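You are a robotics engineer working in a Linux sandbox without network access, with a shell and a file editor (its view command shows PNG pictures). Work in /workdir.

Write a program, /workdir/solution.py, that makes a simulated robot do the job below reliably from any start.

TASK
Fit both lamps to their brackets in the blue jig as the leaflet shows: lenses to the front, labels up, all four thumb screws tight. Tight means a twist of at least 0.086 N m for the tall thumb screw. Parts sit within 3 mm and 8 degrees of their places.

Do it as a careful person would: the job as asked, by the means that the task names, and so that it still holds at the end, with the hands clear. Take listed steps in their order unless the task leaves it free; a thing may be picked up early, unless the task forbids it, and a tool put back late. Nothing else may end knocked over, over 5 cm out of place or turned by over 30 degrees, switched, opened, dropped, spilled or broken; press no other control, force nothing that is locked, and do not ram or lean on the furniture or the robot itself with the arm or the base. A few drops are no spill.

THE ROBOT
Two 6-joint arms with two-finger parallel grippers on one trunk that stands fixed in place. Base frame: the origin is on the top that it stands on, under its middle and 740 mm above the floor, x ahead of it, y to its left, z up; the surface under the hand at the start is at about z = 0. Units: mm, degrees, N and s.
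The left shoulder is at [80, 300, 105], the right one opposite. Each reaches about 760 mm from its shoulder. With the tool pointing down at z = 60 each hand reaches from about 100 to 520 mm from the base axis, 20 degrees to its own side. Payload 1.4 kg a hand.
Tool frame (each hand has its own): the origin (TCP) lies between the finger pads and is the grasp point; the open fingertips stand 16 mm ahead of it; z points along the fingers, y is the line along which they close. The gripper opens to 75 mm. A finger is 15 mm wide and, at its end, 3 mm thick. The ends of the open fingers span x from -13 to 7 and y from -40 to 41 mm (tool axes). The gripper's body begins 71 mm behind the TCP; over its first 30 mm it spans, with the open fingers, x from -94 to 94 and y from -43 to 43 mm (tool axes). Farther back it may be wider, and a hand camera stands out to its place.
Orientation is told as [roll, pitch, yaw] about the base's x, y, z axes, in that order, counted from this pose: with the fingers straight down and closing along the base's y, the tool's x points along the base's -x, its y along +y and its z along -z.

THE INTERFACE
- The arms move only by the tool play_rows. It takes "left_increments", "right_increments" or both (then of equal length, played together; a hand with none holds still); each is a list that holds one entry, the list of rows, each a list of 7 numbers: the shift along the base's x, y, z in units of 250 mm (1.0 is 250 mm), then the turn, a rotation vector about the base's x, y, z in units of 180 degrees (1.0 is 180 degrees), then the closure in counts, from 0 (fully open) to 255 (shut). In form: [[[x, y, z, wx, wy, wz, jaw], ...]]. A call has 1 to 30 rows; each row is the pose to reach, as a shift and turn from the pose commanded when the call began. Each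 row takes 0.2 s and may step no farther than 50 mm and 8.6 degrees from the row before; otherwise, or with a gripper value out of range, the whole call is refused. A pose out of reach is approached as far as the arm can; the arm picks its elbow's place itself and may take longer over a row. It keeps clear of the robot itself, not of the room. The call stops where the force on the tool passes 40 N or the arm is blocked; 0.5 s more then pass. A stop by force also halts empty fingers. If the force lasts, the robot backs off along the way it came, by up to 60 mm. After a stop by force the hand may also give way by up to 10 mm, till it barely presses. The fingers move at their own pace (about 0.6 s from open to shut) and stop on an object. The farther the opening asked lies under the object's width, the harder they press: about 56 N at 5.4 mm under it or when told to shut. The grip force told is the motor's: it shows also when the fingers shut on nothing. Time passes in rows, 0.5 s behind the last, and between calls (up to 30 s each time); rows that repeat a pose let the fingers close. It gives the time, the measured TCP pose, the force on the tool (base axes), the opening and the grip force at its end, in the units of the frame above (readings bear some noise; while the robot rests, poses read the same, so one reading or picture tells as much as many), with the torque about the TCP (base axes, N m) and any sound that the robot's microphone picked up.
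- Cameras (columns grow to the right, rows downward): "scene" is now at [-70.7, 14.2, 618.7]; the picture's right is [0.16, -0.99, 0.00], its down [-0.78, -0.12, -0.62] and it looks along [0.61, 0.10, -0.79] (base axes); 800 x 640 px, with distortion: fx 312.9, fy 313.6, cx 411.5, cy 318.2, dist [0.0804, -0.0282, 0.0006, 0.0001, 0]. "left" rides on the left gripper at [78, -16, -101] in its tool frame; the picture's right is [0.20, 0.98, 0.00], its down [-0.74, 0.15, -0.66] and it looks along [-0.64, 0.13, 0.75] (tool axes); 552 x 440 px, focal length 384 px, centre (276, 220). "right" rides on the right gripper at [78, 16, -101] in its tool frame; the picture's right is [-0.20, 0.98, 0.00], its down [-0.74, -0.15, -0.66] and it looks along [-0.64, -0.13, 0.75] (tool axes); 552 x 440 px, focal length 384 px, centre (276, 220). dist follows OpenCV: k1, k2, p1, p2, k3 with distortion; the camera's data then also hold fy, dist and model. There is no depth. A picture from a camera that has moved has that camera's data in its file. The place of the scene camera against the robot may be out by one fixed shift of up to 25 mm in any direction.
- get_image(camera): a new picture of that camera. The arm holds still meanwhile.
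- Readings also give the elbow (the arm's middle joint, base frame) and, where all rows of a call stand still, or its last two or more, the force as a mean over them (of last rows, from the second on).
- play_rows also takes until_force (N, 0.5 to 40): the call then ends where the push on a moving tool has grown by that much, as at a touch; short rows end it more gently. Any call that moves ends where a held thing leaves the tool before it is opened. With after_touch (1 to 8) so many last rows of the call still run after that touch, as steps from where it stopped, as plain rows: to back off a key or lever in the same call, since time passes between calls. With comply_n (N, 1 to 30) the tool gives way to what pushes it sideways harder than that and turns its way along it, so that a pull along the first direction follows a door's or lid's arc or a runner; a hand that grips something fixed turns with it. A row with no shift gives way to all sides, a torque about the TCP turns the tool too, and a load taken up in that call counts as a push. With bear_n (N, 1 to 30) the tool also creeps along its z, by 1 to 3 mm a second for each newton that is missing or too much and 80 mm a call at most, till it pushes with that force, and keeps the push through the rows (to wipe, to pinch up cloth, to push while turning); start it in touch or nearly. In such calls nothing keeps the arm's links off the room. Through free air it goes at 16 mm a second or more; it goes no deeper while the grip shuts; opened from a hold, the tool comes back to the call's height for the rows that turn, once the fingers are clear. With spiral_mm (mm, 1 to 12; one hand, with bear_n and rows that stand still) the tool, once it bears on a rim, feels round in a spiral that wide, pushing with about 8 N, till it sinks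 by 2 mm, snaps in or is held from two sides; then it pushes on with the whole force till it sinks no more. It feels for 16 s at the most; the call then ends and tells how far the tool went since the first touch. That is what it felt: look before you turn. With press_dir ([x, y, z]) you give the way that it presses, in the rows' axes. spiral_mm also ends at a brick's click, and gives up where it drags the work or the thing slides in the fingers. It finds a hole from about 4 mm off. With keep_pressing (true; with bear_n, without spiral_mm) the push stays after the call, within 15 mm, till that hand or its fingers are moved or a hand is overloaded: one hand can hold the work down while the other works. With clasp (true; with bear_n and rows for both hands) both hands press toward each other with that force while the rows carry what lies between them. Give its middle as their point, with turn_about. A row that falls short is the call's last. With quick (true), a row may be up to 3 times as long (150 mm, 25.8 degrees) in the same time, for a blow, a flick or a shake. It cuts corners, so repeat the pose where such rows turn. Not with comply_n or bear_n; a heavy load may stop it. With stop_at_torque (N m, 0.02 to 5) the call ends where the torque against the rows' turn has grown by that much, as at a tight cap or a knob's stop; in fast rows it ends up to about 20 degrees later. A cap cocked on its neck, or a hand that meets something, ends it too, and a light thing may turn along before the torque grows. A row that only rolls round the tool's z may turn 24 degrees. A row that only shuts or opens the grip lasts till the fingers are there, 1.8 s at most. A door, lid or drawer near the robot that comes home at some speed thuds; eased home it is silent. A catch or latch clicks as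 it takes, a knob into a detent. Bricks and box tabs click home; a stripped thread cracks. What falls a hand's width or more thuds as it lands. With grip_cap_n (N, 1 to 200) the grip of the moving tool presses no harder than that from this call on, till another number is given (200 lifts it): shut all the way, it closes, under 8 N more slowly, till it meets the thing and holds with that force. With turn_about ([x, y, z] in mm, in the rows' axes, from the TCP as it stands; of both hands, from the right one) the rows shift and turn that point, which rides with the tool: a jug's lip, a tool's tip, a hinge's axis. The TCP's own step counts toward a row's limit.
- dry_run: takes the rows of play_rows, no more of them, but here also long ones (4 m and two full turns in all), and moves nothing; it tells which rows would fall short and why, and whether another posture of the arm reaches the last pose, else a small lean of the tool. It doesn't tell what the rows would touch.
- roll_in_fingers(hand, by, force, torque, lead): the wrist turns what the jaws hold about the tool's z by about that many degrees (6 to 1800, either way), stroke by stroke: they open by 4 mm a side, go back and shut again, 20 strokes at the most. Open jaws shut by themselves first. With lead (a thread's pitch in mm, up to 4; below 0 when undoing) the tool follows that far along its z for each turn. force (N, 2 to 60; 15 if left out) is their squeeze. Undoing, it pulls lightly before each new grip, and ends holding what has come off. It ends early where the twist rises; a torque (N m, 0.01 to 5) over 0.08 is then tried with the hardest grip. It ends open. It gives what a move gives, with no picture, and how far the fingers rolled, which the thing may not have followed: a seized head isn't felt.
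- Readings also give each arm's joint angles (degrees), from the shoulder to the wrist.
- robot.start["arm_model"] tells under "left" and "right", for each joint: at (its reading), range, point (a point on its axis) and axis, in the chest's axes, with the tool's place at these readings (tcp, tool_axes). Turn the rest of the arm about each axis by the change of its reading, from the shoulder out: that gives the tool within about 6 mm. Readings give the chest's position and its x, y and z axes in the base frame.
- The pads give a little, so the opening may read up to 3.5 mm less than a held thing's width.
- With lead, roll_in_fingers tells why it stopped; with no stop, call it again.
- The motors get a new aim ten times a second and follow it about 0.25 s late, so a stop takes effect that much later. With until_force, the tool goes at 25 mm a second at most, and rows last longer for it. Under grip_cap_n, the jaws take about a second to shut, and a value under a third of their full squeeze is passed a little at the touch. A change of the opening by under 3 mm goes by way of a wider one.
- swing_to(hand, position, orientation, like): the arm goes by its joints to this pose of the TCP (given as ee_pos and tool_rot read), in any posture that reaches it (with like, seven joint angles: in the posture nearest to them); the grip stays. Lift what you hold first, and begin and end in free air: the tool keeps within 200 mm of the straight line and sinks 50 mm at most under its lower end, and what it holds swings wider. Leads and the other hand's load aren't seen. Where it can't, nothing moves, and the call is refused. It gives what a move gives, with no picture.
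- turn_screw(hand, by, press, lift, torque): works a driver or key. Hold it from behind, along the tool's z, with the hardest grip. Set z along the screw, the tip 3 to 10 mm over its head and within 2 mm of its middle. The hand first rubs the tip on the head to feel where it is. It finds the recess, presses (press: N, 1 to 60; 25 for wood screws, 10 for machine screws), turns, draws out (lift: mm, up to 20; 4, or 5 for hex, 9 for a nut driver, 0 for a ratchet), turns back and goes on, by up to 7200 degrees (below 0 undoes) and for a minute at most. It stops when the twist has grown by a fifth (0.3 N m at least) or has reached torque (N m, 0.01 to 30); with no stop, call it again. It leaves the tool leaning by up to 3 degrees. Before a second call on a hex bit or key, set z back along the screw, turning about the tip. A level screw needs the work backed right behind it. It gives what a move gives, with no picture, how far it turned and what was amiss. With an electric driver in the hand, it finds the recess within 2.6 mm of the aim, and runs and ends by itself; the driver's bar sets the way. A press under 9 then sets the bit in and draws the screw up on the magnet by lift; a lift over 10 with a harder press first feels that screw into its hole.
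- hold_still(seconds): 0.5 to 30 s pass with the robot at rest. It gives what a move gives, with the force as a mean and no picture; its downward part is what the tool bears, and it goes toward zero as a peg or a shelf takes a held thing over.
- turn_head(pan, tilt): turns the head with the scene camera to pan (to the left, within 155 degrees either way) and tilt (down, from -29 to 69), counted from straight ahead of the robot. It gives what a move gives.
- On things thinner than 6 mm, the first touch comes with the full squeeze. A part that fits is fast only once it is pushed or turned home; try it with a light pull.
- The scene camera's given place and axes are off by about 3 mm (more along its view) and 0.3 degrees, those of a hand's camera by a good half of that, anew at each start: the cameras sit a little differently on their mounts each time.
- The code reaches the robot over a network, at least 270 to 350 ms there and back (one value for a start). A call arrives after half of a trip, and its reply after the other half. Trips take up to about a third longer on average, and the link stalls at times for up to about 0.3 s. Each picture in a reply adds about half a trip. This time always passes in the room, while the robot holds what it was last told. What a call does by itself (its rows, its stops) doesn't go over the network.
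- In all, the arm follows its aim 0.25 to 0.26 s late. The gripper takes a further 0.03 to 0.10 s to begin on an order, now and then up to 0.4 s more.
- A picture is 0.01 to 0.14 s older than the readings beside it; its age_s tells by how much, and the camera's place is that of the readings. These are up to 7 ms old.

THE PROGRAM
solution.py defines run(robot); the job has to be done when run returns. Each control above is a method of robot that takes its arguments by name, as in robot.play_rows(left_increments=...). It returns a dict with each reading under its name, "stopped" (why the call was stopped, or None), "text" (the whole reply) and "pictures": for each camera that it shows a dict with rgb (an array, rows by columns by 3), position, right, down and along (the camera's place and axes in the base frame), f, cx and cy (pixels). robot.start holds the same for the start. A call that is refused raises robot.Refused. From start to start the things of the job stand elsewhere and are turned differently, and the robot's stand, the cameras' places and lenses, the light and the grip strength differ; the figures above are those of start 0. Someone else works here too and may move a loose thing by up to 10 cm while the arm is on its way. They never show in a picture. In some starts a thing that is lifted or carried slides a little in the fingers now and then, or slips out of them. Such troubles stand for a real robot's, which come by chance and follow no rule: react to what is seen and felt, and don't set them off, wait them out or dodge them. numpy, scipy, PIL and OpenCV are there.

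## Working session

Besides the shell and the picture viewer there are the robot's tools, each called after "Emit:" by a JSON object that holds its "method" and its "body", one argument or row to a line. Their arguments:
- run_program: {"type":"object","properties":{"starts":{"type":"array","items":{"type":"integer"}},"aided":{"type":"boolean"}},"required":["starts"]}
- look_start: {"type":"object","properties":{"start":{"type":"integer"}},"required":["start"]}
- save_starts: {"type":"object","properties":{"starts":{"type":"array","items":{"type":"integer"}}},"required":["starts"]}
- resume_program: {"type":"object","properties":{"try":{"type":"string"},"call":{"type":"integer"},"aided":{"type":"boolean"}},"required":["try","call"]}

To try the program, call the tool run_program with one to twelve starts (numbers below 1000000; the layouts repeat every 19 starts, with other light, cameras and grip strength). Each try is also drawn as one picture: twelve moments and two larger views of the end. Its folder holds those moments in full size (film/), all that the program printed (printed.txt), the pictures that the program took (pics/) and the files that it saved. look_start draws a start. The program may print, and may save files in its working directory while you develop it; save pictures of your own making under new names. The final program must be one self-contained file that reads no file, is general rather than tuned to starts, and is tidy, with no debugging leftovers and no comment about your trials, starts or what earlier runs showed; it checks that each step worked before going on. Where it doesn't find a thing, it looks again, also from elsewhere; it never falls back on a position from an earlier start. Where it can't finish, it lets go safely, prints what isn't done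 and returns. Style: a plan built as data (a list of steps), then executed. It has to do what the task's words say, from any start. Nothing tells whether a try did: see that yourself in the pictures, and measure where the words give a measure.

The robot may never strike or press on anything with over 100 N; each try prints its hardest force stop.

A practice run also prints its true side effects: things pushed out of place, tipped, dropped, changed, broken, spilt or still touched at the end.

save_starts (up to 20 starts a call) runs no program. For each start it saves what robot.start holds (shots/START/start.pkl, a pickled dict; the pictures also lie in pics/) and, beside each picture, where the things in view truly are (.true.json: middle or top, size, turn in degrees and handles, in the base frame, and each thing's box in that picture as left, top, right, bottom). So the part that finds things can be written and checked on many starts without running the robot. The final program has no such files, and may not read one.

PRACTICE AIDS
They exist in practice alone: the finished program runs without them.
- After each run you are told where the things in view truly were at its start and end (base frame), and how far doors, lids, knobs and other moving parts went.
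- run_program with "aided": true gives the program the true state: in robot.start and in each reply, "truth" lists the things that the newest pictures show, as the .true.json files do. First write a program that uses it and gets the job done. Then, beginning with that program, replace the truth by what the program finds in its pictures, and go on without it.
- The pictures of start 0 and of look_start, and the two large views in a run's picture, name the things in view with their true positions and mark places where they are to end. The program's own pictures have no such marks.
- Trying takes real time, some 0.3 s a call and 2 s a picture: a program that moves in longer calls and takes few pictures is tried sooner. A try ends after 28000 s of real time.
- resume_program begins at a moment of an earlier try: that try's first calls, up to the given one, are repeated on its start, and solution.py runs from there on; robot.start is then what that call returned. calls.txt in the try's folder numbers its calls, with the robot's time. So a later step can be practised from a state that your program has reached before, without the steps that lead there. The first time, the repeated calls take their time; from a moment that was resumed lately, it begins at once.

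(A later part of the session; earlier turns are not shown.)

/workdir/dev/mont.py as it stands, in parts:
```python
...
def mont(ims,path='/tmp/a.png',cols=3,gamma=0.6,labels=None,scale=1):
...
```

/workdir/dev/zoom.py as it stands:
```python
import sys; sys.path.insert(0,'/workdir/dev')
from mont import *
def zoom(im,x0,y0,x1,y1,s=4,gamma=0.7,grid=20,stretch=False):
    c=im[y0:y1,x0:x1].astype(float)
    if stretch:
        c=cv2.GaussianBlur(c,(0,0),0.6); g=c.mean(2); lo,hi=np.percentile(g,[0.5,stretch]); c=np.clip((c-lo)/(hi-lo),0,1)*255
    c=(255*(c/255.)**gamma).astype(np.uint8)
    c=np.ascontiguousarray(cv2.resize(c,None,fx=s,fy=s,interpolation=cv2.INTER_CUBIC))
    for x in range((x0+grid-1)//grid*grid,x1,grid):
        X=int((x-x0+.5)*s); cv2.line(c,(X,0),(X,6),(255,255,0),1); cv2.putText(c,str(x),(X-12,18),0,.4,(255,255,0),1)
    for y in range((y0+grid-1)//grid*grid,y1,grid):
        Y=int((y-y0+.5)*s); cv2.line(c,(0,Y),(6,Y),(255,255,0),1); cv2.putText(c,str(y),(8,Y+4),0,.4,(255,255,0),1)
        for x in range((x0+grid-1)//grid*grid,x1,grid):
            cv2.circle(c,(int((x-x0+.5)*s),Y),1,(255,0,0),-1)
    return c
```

```bash
cd /workdir/dev; python -c "
from lib import *
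from PIL import Image
R='/workdir/runs/029_start20/'
ims=[np.array(Image.open(R+p).convert('RGB').crop((200,100,500,340)).resize((600,480),Image.BICUBIC)) for p in ('pics/000_scene.png','pics/002_scene.png','pics/017_scene.png')]+[np.array(Image.open(R+'pics/000_left.png').convert('RGB').resize((600,480)))]
mont(ims,cols=2,gamma=.7)
"; cat mont.py | head -20; grep -h "^\[1[0-9] .*TRUTH" /workdir/runs/029_start2[0-9]/log.txt /workdir/runs/029_start31/log.txt | cut -c1-190
```

```text
import sys,pickle,numpy as np,cv2
def pics(run):
    L=pickle.load(open(f'/workdir/runs/{run}/log.pkl','rb'))
    return [o for n,k,o in L if 'pic' in o]
def mont(ims,path='/tmp/a.png',cols=3,gamma=0.6,labels=None,scale=1):
    out=[]
    for i,im in enumerate(ims):
        im=(255*(im/255.)**gamma).astype(np.uint8)
        if scale!=1: im=cv2.resize(im,None,fx=scale,fy=scale,interpolation=cv2.INTER_CUBIC if scale>1 else cv2.INTER_AREA)
        im=np.ascontiguousarray(im)
        if labels: cv2.putText(im,str(labels[i]),(4,16),0,0.55,(255,255,0),1)
        out.append(im)
    h=max(i.shape[0] for i in out); w=max(i.shape[1] for i in out)
    cols=min(cols,len(out)); W=np.zeros((h*((len(out)+cols-1)//cols),w*cols,3),np.uint8)
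    for i,im in enumerate(out): W[i//cols*h:i//cols*h+im.shape[0],i%cols*w:i%cols*w+im.shape[1]]=im
    cv2.imwrite(path,W[...,::-1])
if __name__=='__main__':
    P=pics(sys.argv[1]); idx=eval(sys.argv[2]) if len(sys.argv)>2 else range(len(P))
    mont([P[i]['pic']['rgb'] for i in idx],labels=[f"{i} {P[i]['tag']}" for i in idx],cols=int(sys.argv[3]) if len(sys.argv)>3 else 3,scale=float(sys.argv[4]) if len(sys.argv)>4 else 1)
[14 22s] TRUTH [('bracket', [174, 80, 28], -2.0, 0), ('lamp', [375, 135, 33], -95.0, 90), ('bracket', [206, 197, 28], 155.0, 0), ('lamp', [338, 256, 27], -111.0, 180), ('screw', [183, -221, 
[14 23s] TRUTH [('bracket', [215, 160, 28], -132.0, 0), ('lamp', [437, 205, 33], -105.0, 90), ('bracket', [284, 314, 28], -116.0, 0), ('lamp', [418, 313, 33], -86.0, 90), ('screw', [389, -32
[14 23s] TRUTH [('bracket', [240, 125, 28], 41.0, 0), ('lamp', [436, 147, 33], -64.0, 90), ('bracket', [256, 314, 28], -98.0, 0), ('lamp', [348, 274, 33], -78.0, 90), ('screw', [415, -260, 1
[14 23s] TRUTH [('bracket', [211, 163, 28], 8.0, 0), ('lamp', [444, 203, 33], -117.0, 90), ('bracket', [345, 175, 28], -104.0, 0), ('lamp', [334, 284, 33], -86.0, 90), ('screw', [170, -226, 
[14 22s] TRUTH [('bracket', [280, 137, 28], -82.0, 0), ('lamp', [366, 134, 33], -82.0, 90), ('bracket', [228, 299, 28], -110.0, 0), ('lamp', [358, 233, 33], -62.0, 90), ('screw', [172, -169,
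[14 23s] TRUTH [('bracket', [177, 112, 28], -80.0, 0), ('lamp', [368, 187, 33], -107.0, 90), ('bracket', [216, 238, 28], 58.0, 0), ('lamp', [492, 317, 33], -61.0, 90), ('screw', [233, -244, 
[14 22s] TRUTH [('bracket', [187, 137, 28], 8.0, 0), ('lamp', [387, 174, 33], -115.0, 90), ('bracket', [163, 222, 28], -70.0, 0), ('lamp', [350, 268, 33], -92.0, 90), ('screw', [257, -251, 1
[14 22s] TRUTH [('bracket', [236, 268, 28], 65.0, 0), ('lamp', [383, 273, 33], -64.0, 90), ('bracket', [184, 390, 28], 43.0, 0), ('lamp', [401, 429, 33], -94.0, 90), ('screw', [166, -60, 17]
```

View /tmp/a.png

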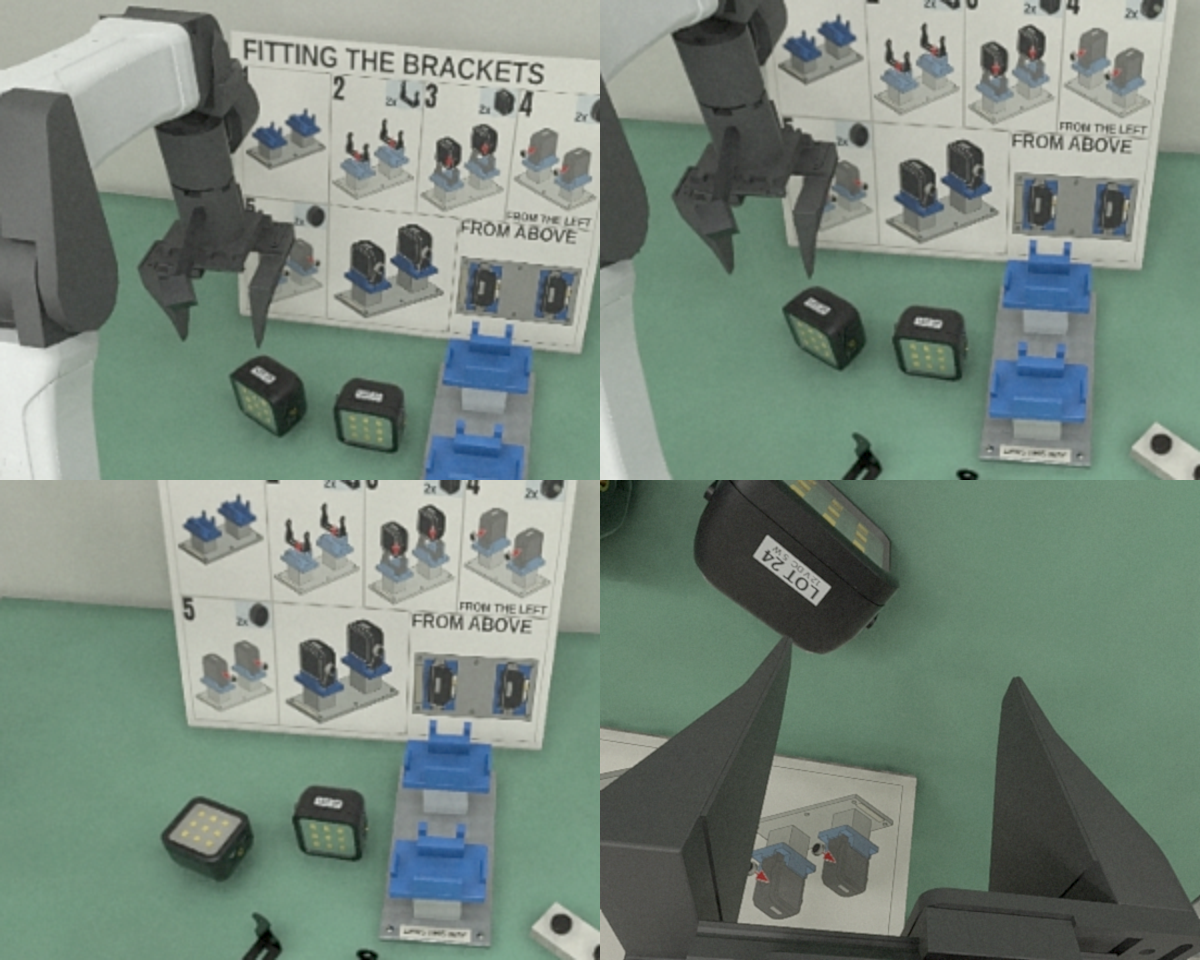

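```bash
cd /workdir; for s in 22 31; do echo == $s; sed -n '/===== 6/,$p' runs/029_start$s/log.txt | grep -E "FELT|PICKED|STOOD|HELD|THREAD|VAR|VBACK|VSHUT|twist|GRIPPED|PRINT|=====|NOTE" | cut -c1-250 | head -64; done
```

```text
== 22
[152 381s] ===== 6 fit and tighten the rear lamp's left screw
[159 399s]   FELT 0.7
[167 413s] PICKED [-4.61  0.28 12.24] 19.5 60.2 [ 351.   -176.1    64.42] [('screw', [333, -190, 54], -66.0, 3)]
[173 442s] HELD [ -2.9  -14.21  91.07] [3.1, 1.0, 13.3]
[185 479s] THREAD True (0, 0) [ 0.91 -1.57  6.12] [('lamp', [441, 22, 108], -89.0, 90), ('bracket', [435, 21, 91], -90.0, 1), ('screw', [435, 63, 108], -178.0, 90)]
[186 487s] VAR 1 left 1 30.0 -52.5 [ 3.14 -0.61 -2.03]
[187 490s] VBACK [-0.31  3.05  1.03] [ 0.36 -1.01  1.06 -2.82  0.72  0.98]
[188 492s] VSHUT [ 0.9  -1.19  2.33] [ 0.23 -0.4   0.23 -0.21  0.34  0.25]
[189 497s] VAR 2 left 1 30.0 -52.5 [ 2.59 -0.05 -2.41]
[189 497s] STROKE out 3.1 [ 1.54 -2.08  0.73] spin -53 twist 0.020 19.8 22.7 helper [ -3.76 -14.55  91.08] 
[191 507s] VAR 3 left 1 30.0 -52.5 [ 2.85  0.47 -0.39]
[191 507s] STROKE out 3.0 [ 2.1  -1.98  2.59] spin -52 twist -0.019 19.8 17.0 helper [ -3.76 -14.55  91.08] 
[193 517s] VAR 0 left 1 30.0 -52.5 [ 2.61  0.21 -3.97]
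[193 517s] STROKE out 2.8 [ 1.76 -1.94 -1.15] spin -52 twist 0.033 19.5 16.2 helper [ -3.86 -14.55  91.18] 
[194 524s] VAR 1 left 1 30.0 -52.5 [ 1.76 -0.75 -2.25]
[195 528s] VBACK [-1.62  4.15  0.06] [ 0.36 -0.2   0.1  -2.    0.64  0.46]
[196 529s] VSHUT [-0.22 -0.82  1.28] [ 0.28 -0.15  0.06 -0.19  0.35  0.12]
[197 532s] VAR 2 left 1 30.0 -52.5 [ 1.45 -0.77 -2.26]
[199 541s] VAR 3 left 1 30.0 -52.5 [ 4.33 -0.66 -0.09]
[200 548s] VAR 0 left 1 30.0 -52.5 [ 3.79 -0.39 -2.78]
[201 555s] VAR 1 left 1 30.0 -52.5 [ 2.2  -0.69 -2.1 ]
[202 559s] VBACK [-1.5   2.57  0.64] [ 0.22 -0.71  0.98 -2.29  0.56  0.46]
[203 560s] VSHUT [-0.03 -1.27  1.48] [ 0.16 -0.41  0.53 -0.46  0.26  0.42]
[204 564s] VAR 2 left 1 30.0 -52.5 [ 1.83 -0.85 -1.64]
[206 572s] VAR 3 left 1 30.0 -52.5 [ 4.64 -0.58  0.04]
[207 579s] VAR 0 left 1 30.0 -52.5 [ 0.55 -0.42 -1.59]
[208 586s] VAR 1 left 1 30.0 -52.5 [ 1.59 -0.56 -2.7 ]
[209 593s] VAR 2 left 1 30.0 -52.5 [ 4.36 -0.54 -2.61]
[211 602s] VAR 3 left 1 30.0 -52.5 [ 5.13 -0.55 -0.2 ]
[212 608s] VAR 0 left 1 30.0 -52.5 [ 4.88 -0.82 -3.28]
[218 627s] PRINT Could not fit and tighten the rear lamp's left screw: the right hand did not close on the lamp.
[238 686s] HELD [ -2.42 -13.78  90.92] [0.9, 0.0, 11.9]
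[249 717s] PRINT Could not fit and tighten the rear lamp's left screw: the right hand did not close on the lamp.
[268 775s] HELD [ -2.59 -15.42  91.06] [-0.4, 0.8, 10.5]
[281 809s] GRIPPED [  5.39 -18.34  66.04] 47.4 [-2.3, -1.1, 4.5] [('lamp', [441, 21, 108], -90.0, 91), ('bracket', [435, 20, 90], -90.0, 0), ('screw', [435, 60, 108], 180.0, 90)]
[283 819s] VAR 1 left 1 30.0 -52.5 [ 1.49  1.01 -1.39]
[284 819s] STROKE out 0.7 [ 1.7  -0.57 -0.66] spin -52 twist 0.026 19.5 60.2 helper [  5.46 -18.01  66.37] [('lamp', [441, 21, 108], -90.0, 91), ('bracket', [435, 21, 91], -90.0, 1), ('screw', [435, 60, 109], 0.0, 90)]
[286 828s] VAR 2 left 1 30.0 -52.5 [-0.59  1.19 -1.09]
[287 828s] STROKE out 0.7 [ 0.59  1.19 -0.39] spin -52 twist -0.040 19.2 59.7 helper [  5.5  -18.31  66.03] [('lamp', [441, 21, 108], -90.0, 91), ('bracket', [436, 20, 91], -90.0, 0), ('screw', [435, 60, 108], 0.0, 90)]
[289 839s] VAR 3 left 1 30.0 -52.5 [4.15 0.73 0.1 ]
[290 839s] STROKE out 0.7 [ 3.11 -2.85  0.8 ] spin -53 twist 0.033 19.2 60.2 helper [  5.75 -18.79  66.13] [('lamp', [442, 20, 108], -90.0, 91), ('bracket', [435, 20, 90], -90.0, 0), ('screw', [436, 59, 108], 179.0, 90)]
[292 850s] VAR 0 left 1 30.0 -52.5 [ 2.71  1.03 -2.08]
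[293 850s] STROKE out 0.7 [ 2.47 -1.53 -1.38] spin -52 twist 0.015 19.2 60.0 helper [  5.1  -18.57  66.3 ] [('lamp', [441, 20, 108], -90.0, 91), ('bracket', [435, 20, 90], -90.0, 0), ('screw', [435, 59, 109], -180.0, 90)]
[295 860s] VAR 1 left 1 30.0 -52.5 [ 3.17  1.08 -1.52]
[296 860s] STROKE out 0.7 [ 2.79 -1.86 -0.82] spin -53 twist -0.016 19.2 60.1 helper [  5.43 -18.74  66.11] [('lamp', [441, 20, 108], -90.0, 91), ('bracket', [435, 20, 90], -90.0, 0), ('screw', [435, 58, 108], 180.0, 90)]
[298 870s] VAR 2 left 1 30.0 -52.5 [ 3.68  1.12 -1.96]
[299 870s] STROKE out 0.7 [ 3.12 -2.24 -1.26] spin -53 twist 0.036 18.9 59.5 helper [  5.3  -18.45  66.08] [('lamp', [441, 20, 108], -90.0, 91), ('bracket', [435, 20, 90], -89.0, 0), ('screw', [435, 59, 108], 1.0, 90)]
[301 881s] VAR 3 left 1 30.0 -52.5 [ 3.72  0.62 -0.21]
[302 881s] STROKE out 0.7 [ 2.75 -2.58  0.49] spin -53 twist 0.053 19.2 59.8 helper [  5.44 -18.83  66.1 ] [('lamp', [441, 20, 108], -90.0, 91), ('bracket', [436, 20, 90], -90.0, 0), ('screw', [435, 58, 108], 0.0, 90)]
[304 891s] VAR 0 left 1 30.0 -52.5 [0.59 1.28 0.68]
[305 891s] STROKE out 0.7 [1.37 0.31 1.38] spin -53 twist -0.095 19.5 60.0 helper [  5.41 -18.41  66.  ] [('lamp', [441, 21, 108], -90.0, 91), ('bracket', [435, 20, 91], -90.0, 1), ('screw', [435, 59, 108], 1.0, 90)]
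[307 902s] VAR 1 left 1 30.0 -52.5 [ 3.21  1.02 -0.77]
[308 902s] STROKE out 0.7 [ 2.76 -1.93 -0.07] spin -52 twist 0.109 19.2 59.7 helper [  5.42 -18.52  66.  ] [('lamp', [441, 21, 108], -90.0, 91), ('bracket', [435, 20, 91], -90.0, 1), ('screw', [435, 59, 108], 180.0, 90)]
[310 912s] VAR 2 left 1 30.0 -52.5 [ 3.07  0.84 -1.97]
[311 912s] STROKE out 0.7 [ 2.53 -1.92 -1.27] spin -52 twist 0.215 19.2 59.8 helper [  5.23 -18.62  65.98] [('lamp', [441, 20, 108], -90.0, 91), ('bracket', [435, 20, 90], -90.0, 1), ('screw', [435, 58, 108], -180.0, 90)]
[313 922s] VAR 3 left 1 30.0 -52.5 [ 1.41  0.44 -0.18]
[314 922s] STROKE out 0.7 [ 1.21 -0.86  0.52] spin -51 twist 0.286 19.5 59.6 helper [  5.34 -18.71  66.02] [('lamp', [441, 21, 108], -90.0, 91), ('bracket', [435, 20, 91], -90.0, 1), ('screw', [435, 59, 108], -180.0, 90)]
[324 941s] ===== 7 fit and tighten the front lamp's left screw
[332 964s]   FELT 1.4
[339 976s] PICKED [-4.03  0.36 12.57] 19.5 60.1 [ 371.84 -219.85   63.2 ] []
[340 979s]   NOTE play_rows {'right hand out of reach, approached as far as the arm can': 'row 2 (row 2: joint 4 at its end (1 is at the shoulder); short by 14.0 mm and 0.0 degrees)'}
[341 980s] PRINT Could not fit and tighten the front lamp's left screw: row 1 steps farther than a row can; nothing moved.
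[343 982s]   NOTE play_rows {'right hand out of reach, approached as far as the arm can': 'row 1 (row 1: joint 4 at its end (1 is at the shoulder); short by 8.0 mm and 3.0 degrees)'}
[345 985s]   NOTE play_rows {'right hand out of reach, approached as far as the arm can': 'row 1 (row 1: joint 4 at its end (1 is at the shoulder); short by 19.0 mm and 1.0 degrees)'}
== 31
[164 396s] ===== 6 fit and tighten the rear lamp's left screw
[171 416s]   FELT 5.3
[178 427s] PICKED [-5.57 -0.21 11.69] 19.2 56.9 [248.54  16.65  66.61] [('screw', [238, 17, 50], 67.0, 2)]
[185 458s] HELD [ -2.9  -13.98  90.87] [-2.8, -0.6, 10.6]
[197 494s] THREAD True (0, 0) [1.86 0.23 9.2 ] [('bracket', [435, 121, 91], 90.0, 1), ('lamp', [441, 122, 108], -90.0, 90), ('screw', [435, 163, 108], -1.0, 90)]
[198 502s] VAR 1 left 1 7.5 -75.0 [0.09 1.91 0.29]
[199 506s] VBACK [-1.24  4.51  3.79] [-0.15  0.32 -0.2  -0.79 -0.14 -0.93]
[200 507s] VSHUT [ 2.39 -0.66  4.04] [-0.15  0.3  -0.9   1.51 -0.06 -0.73]
[201 512s] VAR 2 left 1 7.5 -75.0 [1.97 2.84 0.44]
[201 512s] STROKE out 3.1 [ 3.25 -1.17  3.58] spin -76 twist -0.015 19.5 16.2 helper [ -3.19 -14.19  91.02] 
[203 523s] VAR 3 left 1 7.5 -75.0 [ 1.38  2.66 -0.79]
[203 523s] STROKE out 3.0 [ 2.93 -0.65  2.19] spin -76 twist -0.010 19.5 16.1 helper [ -3.29 -14.19  91.02] 
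[205 532s] VAR 0 left 1 7.5 -75.0 [0.31 2.56 0.04]
[205 532s] STROKE out 2.8 [2.55 0.37 2.85] spin -76 twist -0.073 19.5 15.7 helper [ -3.29 -14.19  91.02] 
[206 540s] VAR 1 left 1 7.5 -75.0 [-0.37  1.79  0.11]
[207 544s] VBACK [-0.83  4.59  2.99] [-0.13  0.17 -0.08 -0.99 -0.13 -0.78]
[208 545s] VSHUT [ 1.22 -0.77  3.64] [-0.22  0.31 -0.61  1.29 -0.14 -0.91]
[209 549s] VAR 2 left 1 7.5 -75.0 [0.49 1.92 0.81]
[211 558s] VAR 3 left 1 7.5 -75.0 [ 1.27  2.03 -0.74]
[212 565s] VAR 0 left 1 7.5 -75.0 [0.26 1.97 0.7 ]
[213 572s] VAR 1 left 1 7.5 -75.0 [-0.25  1.86  0.55]
[214 576s] VBACK [-0.78  4.47  2.67] [-0.12  0.2  -0.23 -0.83  0.05 -0.68]
[215 577s] VSHUT [ 0.67 -0.92  2.73] [-0.11  0.26 -0.52  1.1   0.04 -0.69]
[216 580s] VAR 2 left 1 7.5 -75.0 [-0.18  2.06  0.53]
[218 589s] VAR 3 left 1 7.5 -75.0 [ 0.71  2.2  -1.21]
[219 596s] VAR 0 left 1 7.5 -75.0 [-0.55  2.12  0.14]
[220 604s] VAR 1 left 1 7.5 -75.0 [-0.45  1.83  0.59]
[221 611s] VAR 2 left 1 7.5 -75.0 [-0.05  2.15 -0.13]
[223 619s] VAR 3 left 1 7.5 -75.0 [ 1.07  2.04 -0.98]
[224 626s] VAR 0 left 1 7.5 -75.0 [-1.24  1.81  0.36]
[231 649s] PRINT Could not fit and tighten the rear lamp's left screw: the right hand did not close on the lamp.
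[252 712s] HELD [ -3.6  -13.57  90.8 ] [-5.9, -2.3, 8.3]
[264 746s] PRINT Could not fit and tighten the rear lamp's left screw: the right hand did not close on the lamp.
[284 808s] HELD [ -4.94 -12.77  90.97] [-2.8, -1.5, 9.7]
[295 838s] PRINT Could not fit and tighten the rear lamp's left screw: the right hand did not close on the lamp.
```

```bash
cd /workdir; for s in 22 23 31; do echo == $s; grep -B8 "did not close on the lamp" runs/029_start$s/log.txt | cut -c1-200 | grep -E "settle|open 4|open 5|open 3|open 6|PRINT"; done
```

```text
== 22
[216 621s]   settle right 1 calls [ 0.72  0.43 -1.78 -0.13  0.04 -0.03] bias [-0.01 -0.26 -0.17 -0.01 -0.06 -0.02]
[217 626s]   settle right 1 calls [ 0.52 -0.12 -0.5  -0.09  0.08 -0.11] bias [-0.   -0.32 -0.11 -0.04 -0.09 -0.05]
[218 627s]     play r 1 at [447.62  24.41 127.91] q-cmd [-0.11  0.12 -0.06 -0.55  0.31 -0.02] open 53.3 59.8 F [1.5, 1.6, 0.0]
[218 627s] PRINT Could not fit and tighten the rear lamp's left screw: the right hand did not close on the lamp.
[247 710s]   settle right 1 calls [ 0.01  0.16  0.49  0.05 -0.11  0.03] bias [-0.02 -0.28 -0.16  0.01 -0.02 -0.  ]
[248 715s]   settle right 1 calls [ 0.66 -0.53 -0.8  -0.08  0.15 -0.23] bias [ 0.01 -0.32 -0.15  0.03 -0.05 -0.08]
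[249 717s]     play r 1 at [446.98  24.79 127.48] q-cmd [-0.04  0.17 -0.06 -0.5   0.24 -0.02] open 53.3 60.4 F [0.3, -0.7, 0.1]
[249 717s] PRINT Could not fit and tighten the rear lamp's left screw: the right hand did not close on the lamp.
== 23
[209 600s]   settle right 1 calls [-0.49 -0.23 -1.03 -0.08  0.13 -0.1 ] bias [-0.   -0.32 -0.25 -0.03 -0.12 -0.09]
[210 605s]   settle right 1 calls [ 0.   -0.1  -0.96 -0.17  0.18  0.04] bias [-0.   -0.4  -0.17 -0.14 -0.14 -0.06]
[211 607s]     play r 1 at [435.42   0.64 127.45] q-cmd [-0.02  0.26 -0.23 -0.09  0.16 -0.05] open 53.4 56.0 F [2.1, 0.7, 0.4]
[211 607s] PRINT Could not fit and tighten the rear lamp's left screw: the right hand did not close on the lamp.
[474 1492s]   settle right 1 calls [-0.86 -0.06 -1.05  0.   -0.02  0.06] bias [ 0.03 -0.02 -0.27 -0.02 -0.05 -0.06]
[476 1500s]   settle right 2 calls [ 0.02 -0.18 -0.24 -0.14 -0.03 -0.11] bias [-0.05  0.06 -0.34 -0.06 -0.13 -0.11]
[477 1502s]     play r 1 at [301.25   0.54 128.74] q-cmd [-0.12  0.13 -0.14 -0.37  0.42 -0.04] open 53.1 55.9 F [0.9, -0.7, 1.0]
[477 1502s] PRINT Could not fit and tighten the front lamp's left screw: the right hand did not close on the lamp.
[505 1583s]   settle right 1 calls [-0.14 -0.04  0.64  0.11 -0.15  0.1 ] bias [-0.03  0.11 -0.37 -0.01 -0.14 -0.1 ]
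[506 1588s]   settle right 1 calls [-0.38 -0.16 -0.2  -0.02  0.16  0.11] bias [-0.01  0.09 -0.35 -0.08 -0.08 -0.07]
[507 1589s]     play r 1 at [300.93   0.14 128.47] q-cmd [-0.18  0.15 -0.14 -0.24  0.32 -0.1 ] open 53.1 55.8 F [1.3, 0.9, 0.3]
[507 1589s] PRINT Could not fit and tighten the front lamp's left screw: the right hand did not close on the lamp.
== 31
[228 639s]   settle right 1 calls [-0.31 -0.04  0.04 -0.1   0.06  0.03] bias [-0.05 -0.18 -0.17 -0.1  -0.1  -0.05]
[230 647s]   settle right 2 calls [-0.07 -0.07 -1.82 -0.04  0.05  0.02] bias [ 0.01 -0.25 -0.27 -0.04 -0.05  0.01]
[231 649s]     play r 1 at [448.73 107.02 126.78] q-cmd [-0.03 -0.08  0.44 -0.51  0.23  0.07] open 53.4 56.8 F [4.0, 2.1, 1.2]
[231 649s] PRINT Could not fit and tighten the rear lamp's left screw: the right hand did not close on the lamp.
[261 736s]   settle right 1 calls [-0.39 -0.23 -1.82 -0.28  0.21 -0.03] bias [ 0.02 -0.14 -0.09 -0.15 -0.12 -0.07]
[263 744s]   settle right 2 calls [-0.06 -0.48 -0.42 -0.03  0.12 -0.1 ] bias [ 0.02 -0.16 -0.28 -0.01 -0.13 -0.13]
[264 746s]     play r 1 at [448.94 106.6  128.24] q-cmd [-0.12  0.05  0.03 -0.15  0.   -0.04] open 53.4 56.7 F [1.7, 1.5, -0.5]
[264 746s] PRINT Could not fit and tighten the rear lamp's left screw: the right hand did not close on the lamp.
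[293 832s]   settle right 1 calls [-0.01 -0.36  0.13  0.09  0.04  0.14] bias [ 0.07 -0.06 -0.24 -0.03 -0.05 -0.03]
[294 837s]   settle right 1 calls [ 0.33  0.03 -0.61 -0.03  0.12 -0.1 ] bias [ 0.07 -0.11 -0.2  -0.03 -0.05 -0.08]
[295 838s]     play r 1 at [449.52 107.34 127.87] q-cmd [-0.06  0.25 -0.27 -0.07  0.17  0.03] open 53.1 56.9 F [-0.2, 0.3, 0.0]
[295 838s] PRINT Could not fit and tighten the rear lamp's left screw: the right hand did not close on the lamp.
```

```bash
cd /workdir; for s in 23; do echo == $s; sed -n '/===== 6/,$p' runs/029_start$s/log.txt | grep -E "FELT|PICKED|STOOD|HELD|THREAD|VBACK|twist|GRIPPED|PRINT|=====|NOTE" | sed "s/helper.*\[('bracket'/b/; s/'//g" | cut -c1-200 | head -74; done; echo == 24;  sed -n '/===== 6/,$p' runs/029_start24/log.txt | grep -vE "settle|sight|  SCREW|  LAMP|  BRACKET|> " | sed "s/'//g" | cut -c1-230 | head -75
```

```text
== 23
[148 363s] ===== 6 fit and tighten the rear lamps left screw
[156 386s]   FELT 9.7
[163 398s] PICKED [-5.14 -0.3  11.94] 19.1 56.2 [ 379.88 -112.07   64.18] [(screw, [383, -112, 49], -92.0, 1)]
[168 424s] HELD [ -5.6  -14.87  89.42] [-0.3, 0.2, 10.3]
[178 453s] THREAD True (0, 0) [ 0.38 -0.28 10.98] [(bracket, [435, 21, 91], 90.0, 2), (lamp, [441, 22, 108], -90.0, 90), (screw, [435, 64, 108], 0.0, 90)]
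[180 465s] VBACK [-1.64  3.66  1.18] [ 0.29 -0.26  0.43 -1.96  0.51  0.39]
[182 472s] STROKE out 3.1 [1.43 0.08 2.35] spin -60 twist 0.050 19.7 20.5 helper [ -7.   -15.26  89.45] 
[184 483s] STROKE out 3.0 [ 1.92 -0.9   3.8 ] spin -60 twist -0.033 19.7 21.0 helper [ -7.   -15.26  89.45] 
[186 492s] STROKE out 2.8 [-0.47  2.76  1.62] spin -60 twist -0.085 19.7 22.8 helper [ -7.8  -14.96  89.58] 
[188 504s] VBACK [-0.99  4.91  0.33] [ 0.29 -0.39  0.46 -2.41  0.58  0.58]
[195 537s] VBACK [-1.25  4.56 -0.16] [ 0.3   0.16 -0.4  -1.23  0.61 -0.12]
[211 607s] PRINT Could not fit and tighten the rear lamps left screw: the right hand did not close on the lamp.
[231 664s] HELD [ -5.7  -14.77  89.52] [-1.0, -1.1, 10.0]
[244 698s] GRIPPED [  3.37 -19.66  64.41] 47.6 [-0.1, -0.6, 4.8] [(bracket, [435, 20, 90], 90.0, 0), (lamp, [442, 21, 108], -90.0, 91), (screw, [435, 60, 108], -180.0, 90)]
[247 708s] STROKE out 0.7 [ 2.96 -1.08 -0.77] spin -60 twist 0.091 19.1 56.0 b, [435, 20, 90], 90.0, 1), (lamp, [442, 21, 109], -90.0, 92), (screw, [436, 59, 109], 179.0, 90)]
[250 718s] STROKE out 0.7 [-0.31  3.62  2.2 ] spin -60 twist -0.005 19.1 56.1 b, [435, 21, 92], 90.0, 1), (lamp, [441, 22, 108], -89.0, 91), (screw, [435, 60, 108], 0.0, 90)]
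[253 729s] STROKE out 0.7 [ 1.95 -1.29  0.36] spin -60 twist 0.101 19.4 55.9 b, [435, 21, 91], 90.0, 0), (lamp, [442, 21, 108], -89.0, 91), (screw, [435, 60, 108], 1.0, 90)]
[256 739s] STROKE out 0.7 [0.17 2.56 2.01] spin -60 twist 0.011 19.1 56.2 b, [436, 21, 92], 90.0, 1), (lamp, [441, 21, 108], -89.0, 91), (screw, [435, 60, 108], 179.0, 90)]
[259 750s] STROKE out 0.7 [ 2.97 -1.96  0.03] spin -60 twist 0.098 19.1 56.2 b, [435, 20, 90], 90.0, 0), (lamp, [441, 21, 108], -90.0, 91), (screw, [435, 59, 108], -180.0, 90)]
[262 760s] STROKE out 0.7 [-0.27  3.91  1.92] spin -60 twist 0.030 19.1 55.6 b, [436, 21, 92], 90.0, 1), (lamp, [441, 21, 108], -90.0, 91), (screw, [435, 59, 108], -179.0, 90)]
[265 771s] STROKE out 0.7 [ 1.94 -2.16  0.12] spin -58 twist 0.592 19.1 56.1 b, [435, 20, 91], 91.0, 0), (lamp, [441, 21, 108], -89.0, 90), (screw, [435, 59, 108], 0.0, 91)]
[268 781s] STROKE out 0.7 [0.84 0.26 1.54] spin -59 twist 0.211 19.1 56.0 b, [436, 20, 91], 91.0, 1), (lamp, [441, 21, 108], -89.0, 90), (screw, [435, 59, 108], 0.0, 90)]
[278 800s] ===== 7 fit and tighten the front lamps left screw
[287 827s]   FELT 0.4
[293 836s] PICKED [-5.08  0.77 11.97] 19.1 56.1 [ 389.68 -162.62   64.02] [(screw, [396, -161, 59], -77.0, 1)]
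[296 851s]   FELT 6.1
[300 858s] STOOD [169.56  40.77  12.5 ] [(screw, [174, 40, 9], -77.0, 0)]
[308 888s]   FELT 0.0
[314 897s] PICKED [-5.3   0.68 11.84] 19.4 55.8 [168.43  38.38  57.81] [(screw, [176, 39, 53], -76.0, 6)]
[320 926s] HELD [ -5.12 -14.31  91.08] [-0.2, -0.1, 9.9]
[330 961s] THREAD False (0, 0) [-0.08  0.73 18.09] [(bracket, [299, 20, 90], -90.0, 0), (lamp, [305, 20, 108], -90.0, 90), (screw, [298, 76, 107], 174.0, 89)]
[341 1000s] THREAD False (-1.2, 0) [-2.62 -0.26 17.71] [(bracket, [299, 20, 90], -90.0, 0), (lamp, [305, 20, 108], -90.0, 90), (screw, [297, 75, 104], 175.0, 89)]
[352 1038s] THREAD True (1.2, 0) [0.99 0.99 1.98] [(bracket, [299, 19, 90], -90.0, 0), (lamp, [305, 19, 108], -90.0, 90), (screw, [299, 61, 108], -180.0, 90)]
[354 1049s] VBACK [-2.79  1.98  1.52] [ 0.35 -0.01  0.06 -1.59  0.57  1.06]
[356 1056s] STROKE out 3.1 [0.17 1.55 2.81] spin -38 twist 0.001 19.7 20.8 helper [ -5.73 -15.    91.31] 
[358 1067s] STROKE out 3.0 [0.16 1.25 2.52] spin -38 twist 0.033 19.7 25.2 helper [ -5.93 -15.11  91.3 ] 
[360 1077s] STROKE out 2.8 [0.28 1.77 2.71] spin -38 twist 0.013 19.7 20.6 helper [ -6.23 -15.5   91.42] 
[362 1089s] VBACK [-3.18  1.89  1.82] [ 0.17 -0.1   0.3  -1.63  0.55  0.83]
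[369 1121s] VBACK [-2.92  1.59  0.93] [ 0.23 -0.19  0.37 -1.72  0.54  0.97]
[388 1198s] GRIPPED [  3.17 -20.13  65.58] 47.6 [0.0, -0.6, 6.5] [(bracket, [299, 21, 92], -90.0, 2), (lamp, [306, 22, 108], -89.0, 91), (screw, [299, 61, 108], 1.0, 90)]
[391 1210s] STROKE out 0.7 [1.77 0.26 0.4 ] spin -37 twist 0.041 19.4 55.8 b, [299, 21, 91], -90.0, 1), (lamp, [306, 21, 108], -89.0, 91), (screw, [299, 60, 108], 1.0, 90)]
[394 1220s] STROKE out 0.7 [ 2.    0.23 -0.  ] spin -37 twist -0.010 19.4 56.6 b, [300, 21, 91], -90.0, 1), (lamp, [306, 21, 108], -89.0, 91), (screw, [299, 60, 108], 179.0, 91)]
[397 1232s] STROKE out 0.7 [0.53 0.78 0.44] spin -38 twist 0.022 19.1 56.1 b, [299, 21, 91], -90.0, 1), (lamp, [305, 22, 108], -89.0, 91), (screw, [299, 60, 108], -179.0, 90)]
[400 1243s] STROKE out 0.7 [ 1.67 -0.34  0.21] spin -38 twist -0.019 19.1 55.2 b, [299, 21, 91], -90.0, 1), (lamp, [305, 21, 108], -89.0, 91), (screw, [299, 60, 108], -179.0, 90)]
[403 1254s] STROKE out 0.7 [ 1.67 -0.14  0.11] spin -38 twist -0.002 19.1 55.7 b, [299, 21, 91], -90.0, 1), (lamp, [305, 21, 108], -89.0, 91), (screw, [299, 59, 108], 0.0, 90)]
[406 1265s] STROKE out 0.7 [ 2.2  -0.31 -0.5 ] spin -37 twist 0.061 19.1 55.3 b, [299, 20, 91], -89.0, 1), (lamp, [305, 21, 108], -89.0, 91), (screw, [299, 59, 108], 1.0, 90)]
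[409 1277s] STROKE out 0.7 [0.56 1.47 0.14] spin -37 twist 0.041 19.4 56.2 b, [299, 20, 90], -89.0, 0), (lamp, [305, 21, 108], -89.0, 91), (screw, [299, 59, 108], 1.0, 90)]
[412 1288s] STROKE out 0.7 [0.69 0.72 0.22] spin -38 twist -0.000 19.1 55.6 b, [299, 20, 90], -89.0, 0), (lamp, [305, 21, 108], -89.0, 91), (screw, [299, 59, 108], -179.0, 90)]
[415 1299s] STROKE out 0.7 [ 3.6  -0.81 -0.47] spin -37 twist 0.082 19.1 56.2 b, [299, 20, 91], -90.0, 1), (lamp, [306, 20, 108], -90.0, 91), (screw, [299, 58, 108], -180.0, 90)]
[418 1310s] STROKE out 0.7 [-1.4   3.83  1.29] spin -38 twist -0.114 19.1 56.0 b, [299, 20, 90], -89.0, 0), (lamp, [305, 21, 108], -89.0, 91), (screw, [299, 59, 108], -179.0, 90)]
[421 1322s] STROKE out 0.7 [-1.01  2.77  0.69] spin -38 twist -0.059 19.1 56.1 b, [299, 20, 90], -90.0, 1), (lamp, [305, 21, 108], -89.0, 91), (screw, [299, 59, 108], -179.0, 90)]
[424 1333s] STROKE out 0.7 [ 3.77 -1.    0.13] spin -37 twist -0.030 19.1 56.1 b, [299, 20, 90], -89.0, 0), (lamp, [306, 20, 108], -89.0, 91), (screw, [299, 58, 108], -179.0, 90)]
[427 1344s] STROKE out 0.7 [ 2.82 -0.42 -0.05] spin -37 twist 0.108 19.1 55.8 b, [299, 20, 90], -89.0, 0), (lamp, [306, 20, 108], -89.0, 91), (screw, [299, 58, 108], -179.0, 90)]
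[430 1355s] STROKE out 0.7 [-3.08  4.11  1.44] spin -37 twist 0.098 19.1 55.8 b, [299, 20, 90], -89.0, 0), (lamp, [305, 21, 108], -89.0, 90), (screw, [299, 59, 108], -179.0, 90)]
[433 1366s] STROKE out 0.7 [-3.31  4.67  1.56] spin -37 twist 0.080 19.4 56.3 b, [299, 20, 90], -89.0, 0), (lamp, [305, 21, 108], -89.0, 90), (screw, [299, 59, 108], -179.0, 90)]
[436 1377s] STROKE out 0.7 [ 3.96 -0.64 -0.38] spin -36 twist 0.185 19.1 56.6 b, [299, 20, 90], -90.0, 0), (lamp, [306, 20, 108], -90.0, 91), (screw, [299, 58, 108], -180.0, 90)]
[439 1388s] STROKE out 0.7 [ 3.68 -1.02 -0.09] spin -37 twist 0.188 19.1 56.0 b, [299, 20, 90], -89.0, 0), (lamp, [306, 20, 108], -89.0, 91), (screw, [299, 58, 108], -179.0, 90)]
[442 1399s] STROKE out 0.7 [ 3.54 -1.16 -0.08] spin -37 twist 0.082 19.1 55.9 b, [299, 20, 90], -89.0, 0), (lamp, [306, 20, 108], -89.0, 91), (screw, [299, 58, 108], -179.0, 90)]
[445 1410s] STROKE out 0.7 [-0.74  1.79  0.57] spin -37 twist 0.081 19.1 56.3 b, [299, 20, 90], -89.0, 0), (lamp, [305, 21, 108], -89.0, 90), (screw, [299, 59, 108], -179.0, 90)]
[445 1410s] PRINT Could not fit and tighten the front lamps left screw: the screw does not get tight.
[465 1468s] HELD [ -5.01 -13.52  91.17] [1.1, 0.4, 11.3]
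[477 1502s] PRINT Could not fit and tighten the front lamps left screw: the right hand did not close on the lamp.
[496 1558s] HELD [ -4.51 -13.41  91.37] [-0.3, 0.5, 12.2]
[507 1589s] PRINT Could not fit and tighten the front lamps left screw: the right hand did not close on the lamp.
== 24
[148 365s] ===== 6 fit and tighten the rear lamps left screw
[150 374s]     play l 32 at [184.23 -83.62  94.31] q-cmd [ 0.25 -0.06 -1.15  1.26  0.22 -0.55] open 75.0 0.0 F [0.3, -1.6, 0.9]
[152 376s]     play l 1 at [184.22 -83.92  94.2 ] q-cmd [ 0.26 -0.08 -1.08  1.12  0.25 -0.59] open 38.1 0.1 F [-0.6, -1.5, 0.7]
[153 380s]     play l 15 at [183.3  -80.37  45.42] q-cmd [ 0.12  0.52 -0.19  0.08  0.23 -0.12] open 38.1 0.1 F [-0.2, -0.9, -0.1]
[154 383s]     play l 9 at [183.7  -80.08  45.71] q-cmd [ 0.04  0.29  0.06 -0.18  0.19 -0.04] open 38.1 0.1 F [-0.7, 0.1, -1.1]
[156 388s]     play l 15 at [183.81 -79.94  37.19] q-cmd [ 0.11 -1.36 -0.67  1.5   0.84 -0.11] open 38.1 0.7 F [-0.6, 2.1, 2.4]
[156 388s]   ease left [ 1.1  -0.51 13.63 -0.46 -0.82 -0.32] 
[156 388s]   FELT 8.7
[157 391s]     play l 11 at [182.71 -79.95  45.8 ] q-cmd [ 0.04 -0.05  0.22 -0.35  0.2  -0.03] open 38.1 0.1 F [-1.1, -1.4, -1.3]
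[158 392s]     play l 1 at [182.81 -79.95  45.9 ] q-cmd [-0.02 -0.03  0.07 -0.15  0.07  0.04] open 18.9 54.9 F [-1.0, 0.0, -0.1]
[159 395s]     play l 11 at [182.8  -80.4   56.19] q-cmd [-0.01  0.36 -0.13 -0.06 -0.12 -0.02] open 18.9 55.2 F [0.0, 1.3, -1.0]
[159 395s]   ease left [-0.01 -0.45 -1.71  0.16  0.05  0.  ] 
[160 396s]     play l 3 at [182.59 -81.33  82.65] q-cmd [ 0.04  1.35  0.5  -0.65 -0.06 -0.07] open 18.9 54.7 F [0.2, 0.6, -3.2]
[162 396s] PICKED [-4.95 -0.41 12.05] 18.9 54.7 [183.91 -79.58  69.74] [(screw, [196, -79, 53], -89.0, 3)]
[163 404s]     play l 27 at [428.88 116.22 116.08] q-cmd [-0.03 -0.82 -0.62  1.49  1.06 -0.53] open 18.9 54.8 F [0.7, -0.1, 1.2]
[164 406s]     play r 1 at [ 259.78 -585.99  193.53] q-cmd [-0.06 -0.27 -0.11  0.19  0.06  0.07] open 0.0 41.9 F [-2.2, 1.3, -1.5]
[165 412s]     play r 24 at [417.71  -2.56 191.97] q-cmd [ 0.07 -0.56  0.29  0.2   0.49  1.12] open 0.0 41.9 F [-2.1, 0.0, -0.9]
[166 416s]     play r 13 at [419.55  -0.84 162.82] q-cmd [-0.03  0.17 -0.33  0.41 -0.15  0.  ] open 0.0 42.1 F [-0.6, -0.6, 0.1]
[167 422s]     play r 15 at [419.64  -1.69 152.13] q-cmd [-0.02 -4.21 -2.37 -6.54 -5.48  0.01] open 0.0 41.8 F [-1.6, 0.0, 10.6]
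[167 422s]   ease right [-0.39 -0.75 -0.11  0.01 -0.22 -0.09] [ -0.  -0. -12.]
[167 422s] HELD [ -6.49 -15.68  90.31] [-1.6, 0.0, 10.6]
[168 427s]     play l 14 at [427.24  85.8  112.5 ] q-cmd [-0.18 -0.29  0.03  0.45 -0.06 -0.13] open 18.9 55.5 F [-2.2, 0.0, -1.6]
[169 430s]     play l 9 at [428.43  84.88 112.2 ] q-cmd [-0.12  0.01 -0.16  0.18 -0.12  0.03] open 18.9 54.9 F [0.7, 0.2, -0.4]
[171 435s]     play l 10 at [425.56  80.98 108.57] q-cmd [-0.04  0.07  0.04  0.18  0.06  0.19] open 18.9 55.2 F [0.6, 0.4, 0.0]
[172 438s]     play l 9 at [425.36  80.68 109.09] q-cmd [-0.05  0.21 -0.31  0.68 -0.15  0.15] open 18.9 54.6 F [1.7, -0.1, 0.6]
[173 442s]     play l 9 at [426.06  80.68 109.07] q-cmd [-0.01  0.14 -0.16  0.28  0.07  0.22] open 18.9 54.9 F [1.8, 0.2, -1.0]
[175 450s]     play l 19 at [426.28  75.88 108.47] q-cmd [-0.93 -0.43 -0.12  1.87  0.71 -0.13] open 18.9 55.1 F [-1.5, 4.2, 1.2]
[175 450s]   ease left [ 0.48  8.61 -0.57  0.86  0.86  1.29] 
[176 454s]     play l 13 at [426.12  76.1  108.63] q-cmd [-1.09 -0.88  0.4   1.15  0.3   0.38] open 18.9 54.8 F [-2.8, 5.8, 0.8]
[176 454s]   ease left [ 1.19  8.82 -0.09  0.16  0.74  1.45] 
[177 456s] STOPPED play_rows: stopped in row 9 (left hand): the held thing left the tool; the commanded pose is now the measured one
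[177 456s]   NOTE play_rows {stopped in row 9 (left hand): the held thing left the tool; the commanded pose is now the measured one}
[178 457s]     play l 11 at [428.48  84.61 113.5 ] q-cmd [ 0.4   0.1  -0.17 -1.32  0.61  0.44] open 0.0 42.1 F [-0.3, -0.3, 0.2]
[178 457s] PRINT Could not fit and tighten the rear lamps left screw: the left hand was stopped: stopped in row 9 (left hand): the held thing left the tool; the commanded pose is now the measured one.
[179 460s]     play l 9 at [424.35  99.33 120.72] q-cmd [-0.12 -0.05  0.15 -0.99  0.12  0.25] open 0.0 42.5 F [0.2, 0.2, -1.0]
[179 460s]   ease left [ 1.71  0.68  2.26 -0.28 -0.65  0.3 ] 
[180 462s]     play l 4 at [414.02 124.42 136.41] q-cmd [ 0.54  0.63 -1.38 -0.74  1.04  0.46] open 0.0 42.8 F [3.8, -2.7, -0.8]
[181 464s]     play l 1 at [413.8  124.02 135.82] q-cmd [ 0.61  0.71 -1.39 -0.7   1.04  0.49] open 75.0 0.1 F [1.0, -0.2, 0.0]
[182 469s]     play r 11 at [440.05  13.46 219.29] q-cmd [ 0.04 -1.63 -3.2  -9.44 -5.63  2.11] open 0.0 42.3 F [0.4, 0.2, -0.6]
[182 469s]   ease right [20.47 27.41 56.87 10.71 -8.8   2.17] 
[183 471s]     play r 4 at [460.84  16.64 287.58] q-cmd [  0.82   2.03  -2.33 -15.11  -4.41   6.22] open 0.0 42.3 F [-0.8, 0.1, -3.2]
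[184 472s]     play r 1 at [460.47  16.85 288.66] q-cmd [  0.87   1.97  -2.46 -15.02  -4.36   6.18] open 75.0 0.1 F [-0.8, 0.8, -2.9]
[186 480s]     play l 27 at [263.46 587.12 193.09] q-cmd [ 0.09 -0.5   0.48 -1.06 -0.67 -0.75] open 75.0 0.1 F [-0.4, -2.1, -1.7]
[187 486s]     play r 26 at [ 282.37 -565.25  251.91] q-cmd [ 9.1  -7.35 -2.64 -1.16  8.01 -2.39] open 75.0 0.0 F [1.8, -1.0, 1.5]
[189 487s] TRUTH [(bracket, [299, 20, 90], 90.0, 0), (lamp, [441, 20, 108], -90.0, 90), (bracket, [435, 20, 90], -90.0, 0), (lamp, [305, 19, 108], -90.0, 90), (screw, [170, -226, 17], -100.0, 0), (screw, [179, -176, 17], -100.0, 0
[190 490s]     play r 6 at [ 276.87 -565.36  254.  ] q-cmd [ 8.75 -8.08 -2.33 -0.92  8.8  -2.03] open 75.0 0.2 F [0.8, -0.2, 0.4]
[192 505s]     play l 35 at [ 174.92 -132.98   93.83] q-cmd [ 0.27 -0.56 -0.23  0.18  0.18 -0.72] open 75.0 0.0 F [-0.8, -1.2, 0.7]
[194 507s]     play l 1 at [ 175.11 -132.88   93.63] q-cmd [ 0.24 -0.59 -0.14  0.11  0.18 -0.74] open 37.8 0.1 F [0.1, 1.8, 0.3]
[195 510s]     play l 15 at [ 173.5  -129.31   45.65] q-cmd [-0.01 -0.05  0.47 -0.58 -0.1  -0.17] open 37.8 0.0 F [0.1, 0.3, -1.1]
[196 513s]     play l 9 at [ 173.31 -129.21   45.46] q-cmd [ 0.01  0.04  0.36 -0.43 -0.11 -0.08] open 37.8 0.1 F [0.9, 1.7, -1.6]
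[198 518s]     play l 15 at [ 173.31 -129.68   37.94] q-cmd [ 0.   -1.41 -0.74  1.35  0.34 -0.1 ] open 37.8 0.2 F [-1.3, -1.2, 2.4]
[198 518s]   ease left [ 0.67 -0.88 13.87 -0.76 -0.32 -0.09] 
[198 518s]   FELT 8.9
[199 521s]     play l 11 at [ 173.11 -129.71   46.45] q-cmd [-0.09 -0.02  0.1  -0.39  0.01 -0.14] open 37.8 0.1 F [-0.7, -1.0, -0.4]
[200 524s]     play l 9 at [ 173.13 -128.1    45.96] q-cmd [-0.12 -0.15  0.38 -0.27 -0.11 -0.12] open 37.8 0.1 F [0.2, 1.0, -1.0]
[201 526s]     play l 9 at [ 172.23 -128.49   46.56] q-cmd [-0.03 -0.19  0.27 -0.18 -0.2  -0.07] open 37.8 0.0 F [0.7, 3.2, -1.1]
[202 527s]     play l 1 at [ 172.23 -128.49   46.66] q-cmd [-0.04 -0.17  0.19 -0.13 -0.16 -0.07] open 18.9 54.8 F [0.0, 3.2, -0.1]
[203 530s]     play l 11 at [ 172.02 -128.93   56.16] q-cmd [ 0.02  0.42 -0.05 -0.13 -0.08  0.03] open 18.9 54.6 F [0.4, -1.5, -0.6]
[203 530s]   ease left [-0.21 -0.44 -2.51  0.17  0.01  0.  ] 
[204 532s]     play l 3 at [ 173.2  -129.68   84.79] q-cmd [-0.18  0.81  0.84 -1.02 -0.14 -0.2 ] open 18.9 55.1 F [-0.6, -0.3, -2.2]
[206 532s] PICKED [-4.75 -0.44 12.16] 18.9 55.1 [ 174.75 -128.54   71.76] [(screw, [187, -128, 55], -104.0, 1)]
[207 538s] STOPPED play_rows: stopped in row 17 (left hand): the held thing left the tool; the commanded pose is now the measured one
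[207 538s]   NOTE play_rows {heard: thud, stopped in row 17 (left hand): the held thing left the tool; the commanded pose is now the measured one}
[208 539s]     play l 29 at [350.39 -11.16 193.29] q-cmd [ 35.19   6.26 -38.63  41.24  38.95  -8.9 ] open 0.0 42.3 F [1.3, -1.8, 2.0]
[208 539s] PRINT Could not fit and tighten the rear lamps left screw: the left hand was stopped: stopped in row 17 (left hand): the held thing left the tool; the commanded pose is now the measured one.
[209 540s]     play l 1 at [349.98 -11.45 193.2 ] q-cmd [ 0.34 -0.39 -0.6   0.62  0.57 -0.22] open 75.0 0.1 F [-1.9, 1.0, -0.2]
[210 541s]     play r 1 at [ 276.74 -564.94  252.76] q-cmd [ 8.8  -8.06 -2.15 -0.9   8.86 -1.85] open 75.0 0.1 F [-1.1, -0.4, -0.3]
[212 549s]     play l 29 at [259.78 583.36 193.13] q-cmd [ 0.06  0.   -0.52  1.13 -0.38 -0.49] open 75.0 0.0 F [1.1, 0.8, 1.2]
[213 551s]     play r 6 at [ 276.74 -564.84  254.9 ] q-cmd [ 9.09 -8.21 -2.33 -0.9   9.44 -1.85] open 75.0 0.1 F [0.1, 0.8, -1.1]
[215 552s] TRUTH [(bracket, [299, 20, 90], 90.0, 0), (lamp, [441, 20, 108], -90.0, 90), (bracket, [435, 20, 90], -90.0, 0), (lamp, [305, 19, 108], -90.0, 90), (screw, [170, -226, 17], -100.0, 0), (screw, [179, -177, 17], -100.0, 0
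[216 556s]     play r 6 at [ 276.1  -564.71  256.05] q-cmd [ 8.87 -8.38 -2.4  -0.84  9.12 -1.86] open 75.0 0.1 F [0.0, 0.9, 0.3]
[218 570s]     play l 35 at [ 295.94 -145.27   90.53] q-cmd [ 0.23 -0.94 -0.55  0.45  0.02 -0.52] open 75.0 0.0 F [-2.6, 7.9, -1.6]
[220 572s]     play l 1 at [ 296.14 -145.27   90.52] q-cmd [ 0.21 -1.   -0.44  0.33  0.02 -0.49] open 38.1 0.0 F [-1.8, 6.0, -1.7]
[221 576s]     play l 16 at [ 299.36 -145.6    44.46] q-cmd [ 0.05 -0.62  0.08  0.07 -0.09  0.07] open 38.1 0.2 F [0.1, -2.1, 0.3]
[222 578s]     play l 9 at [ 300.14 -146.01   42.45] q-cmd [-0.06 -0.35 -0.03 -0.1  -0.19 -0.11] open 38.1 0.0 F [0.2, -1.2, 0.4]
```

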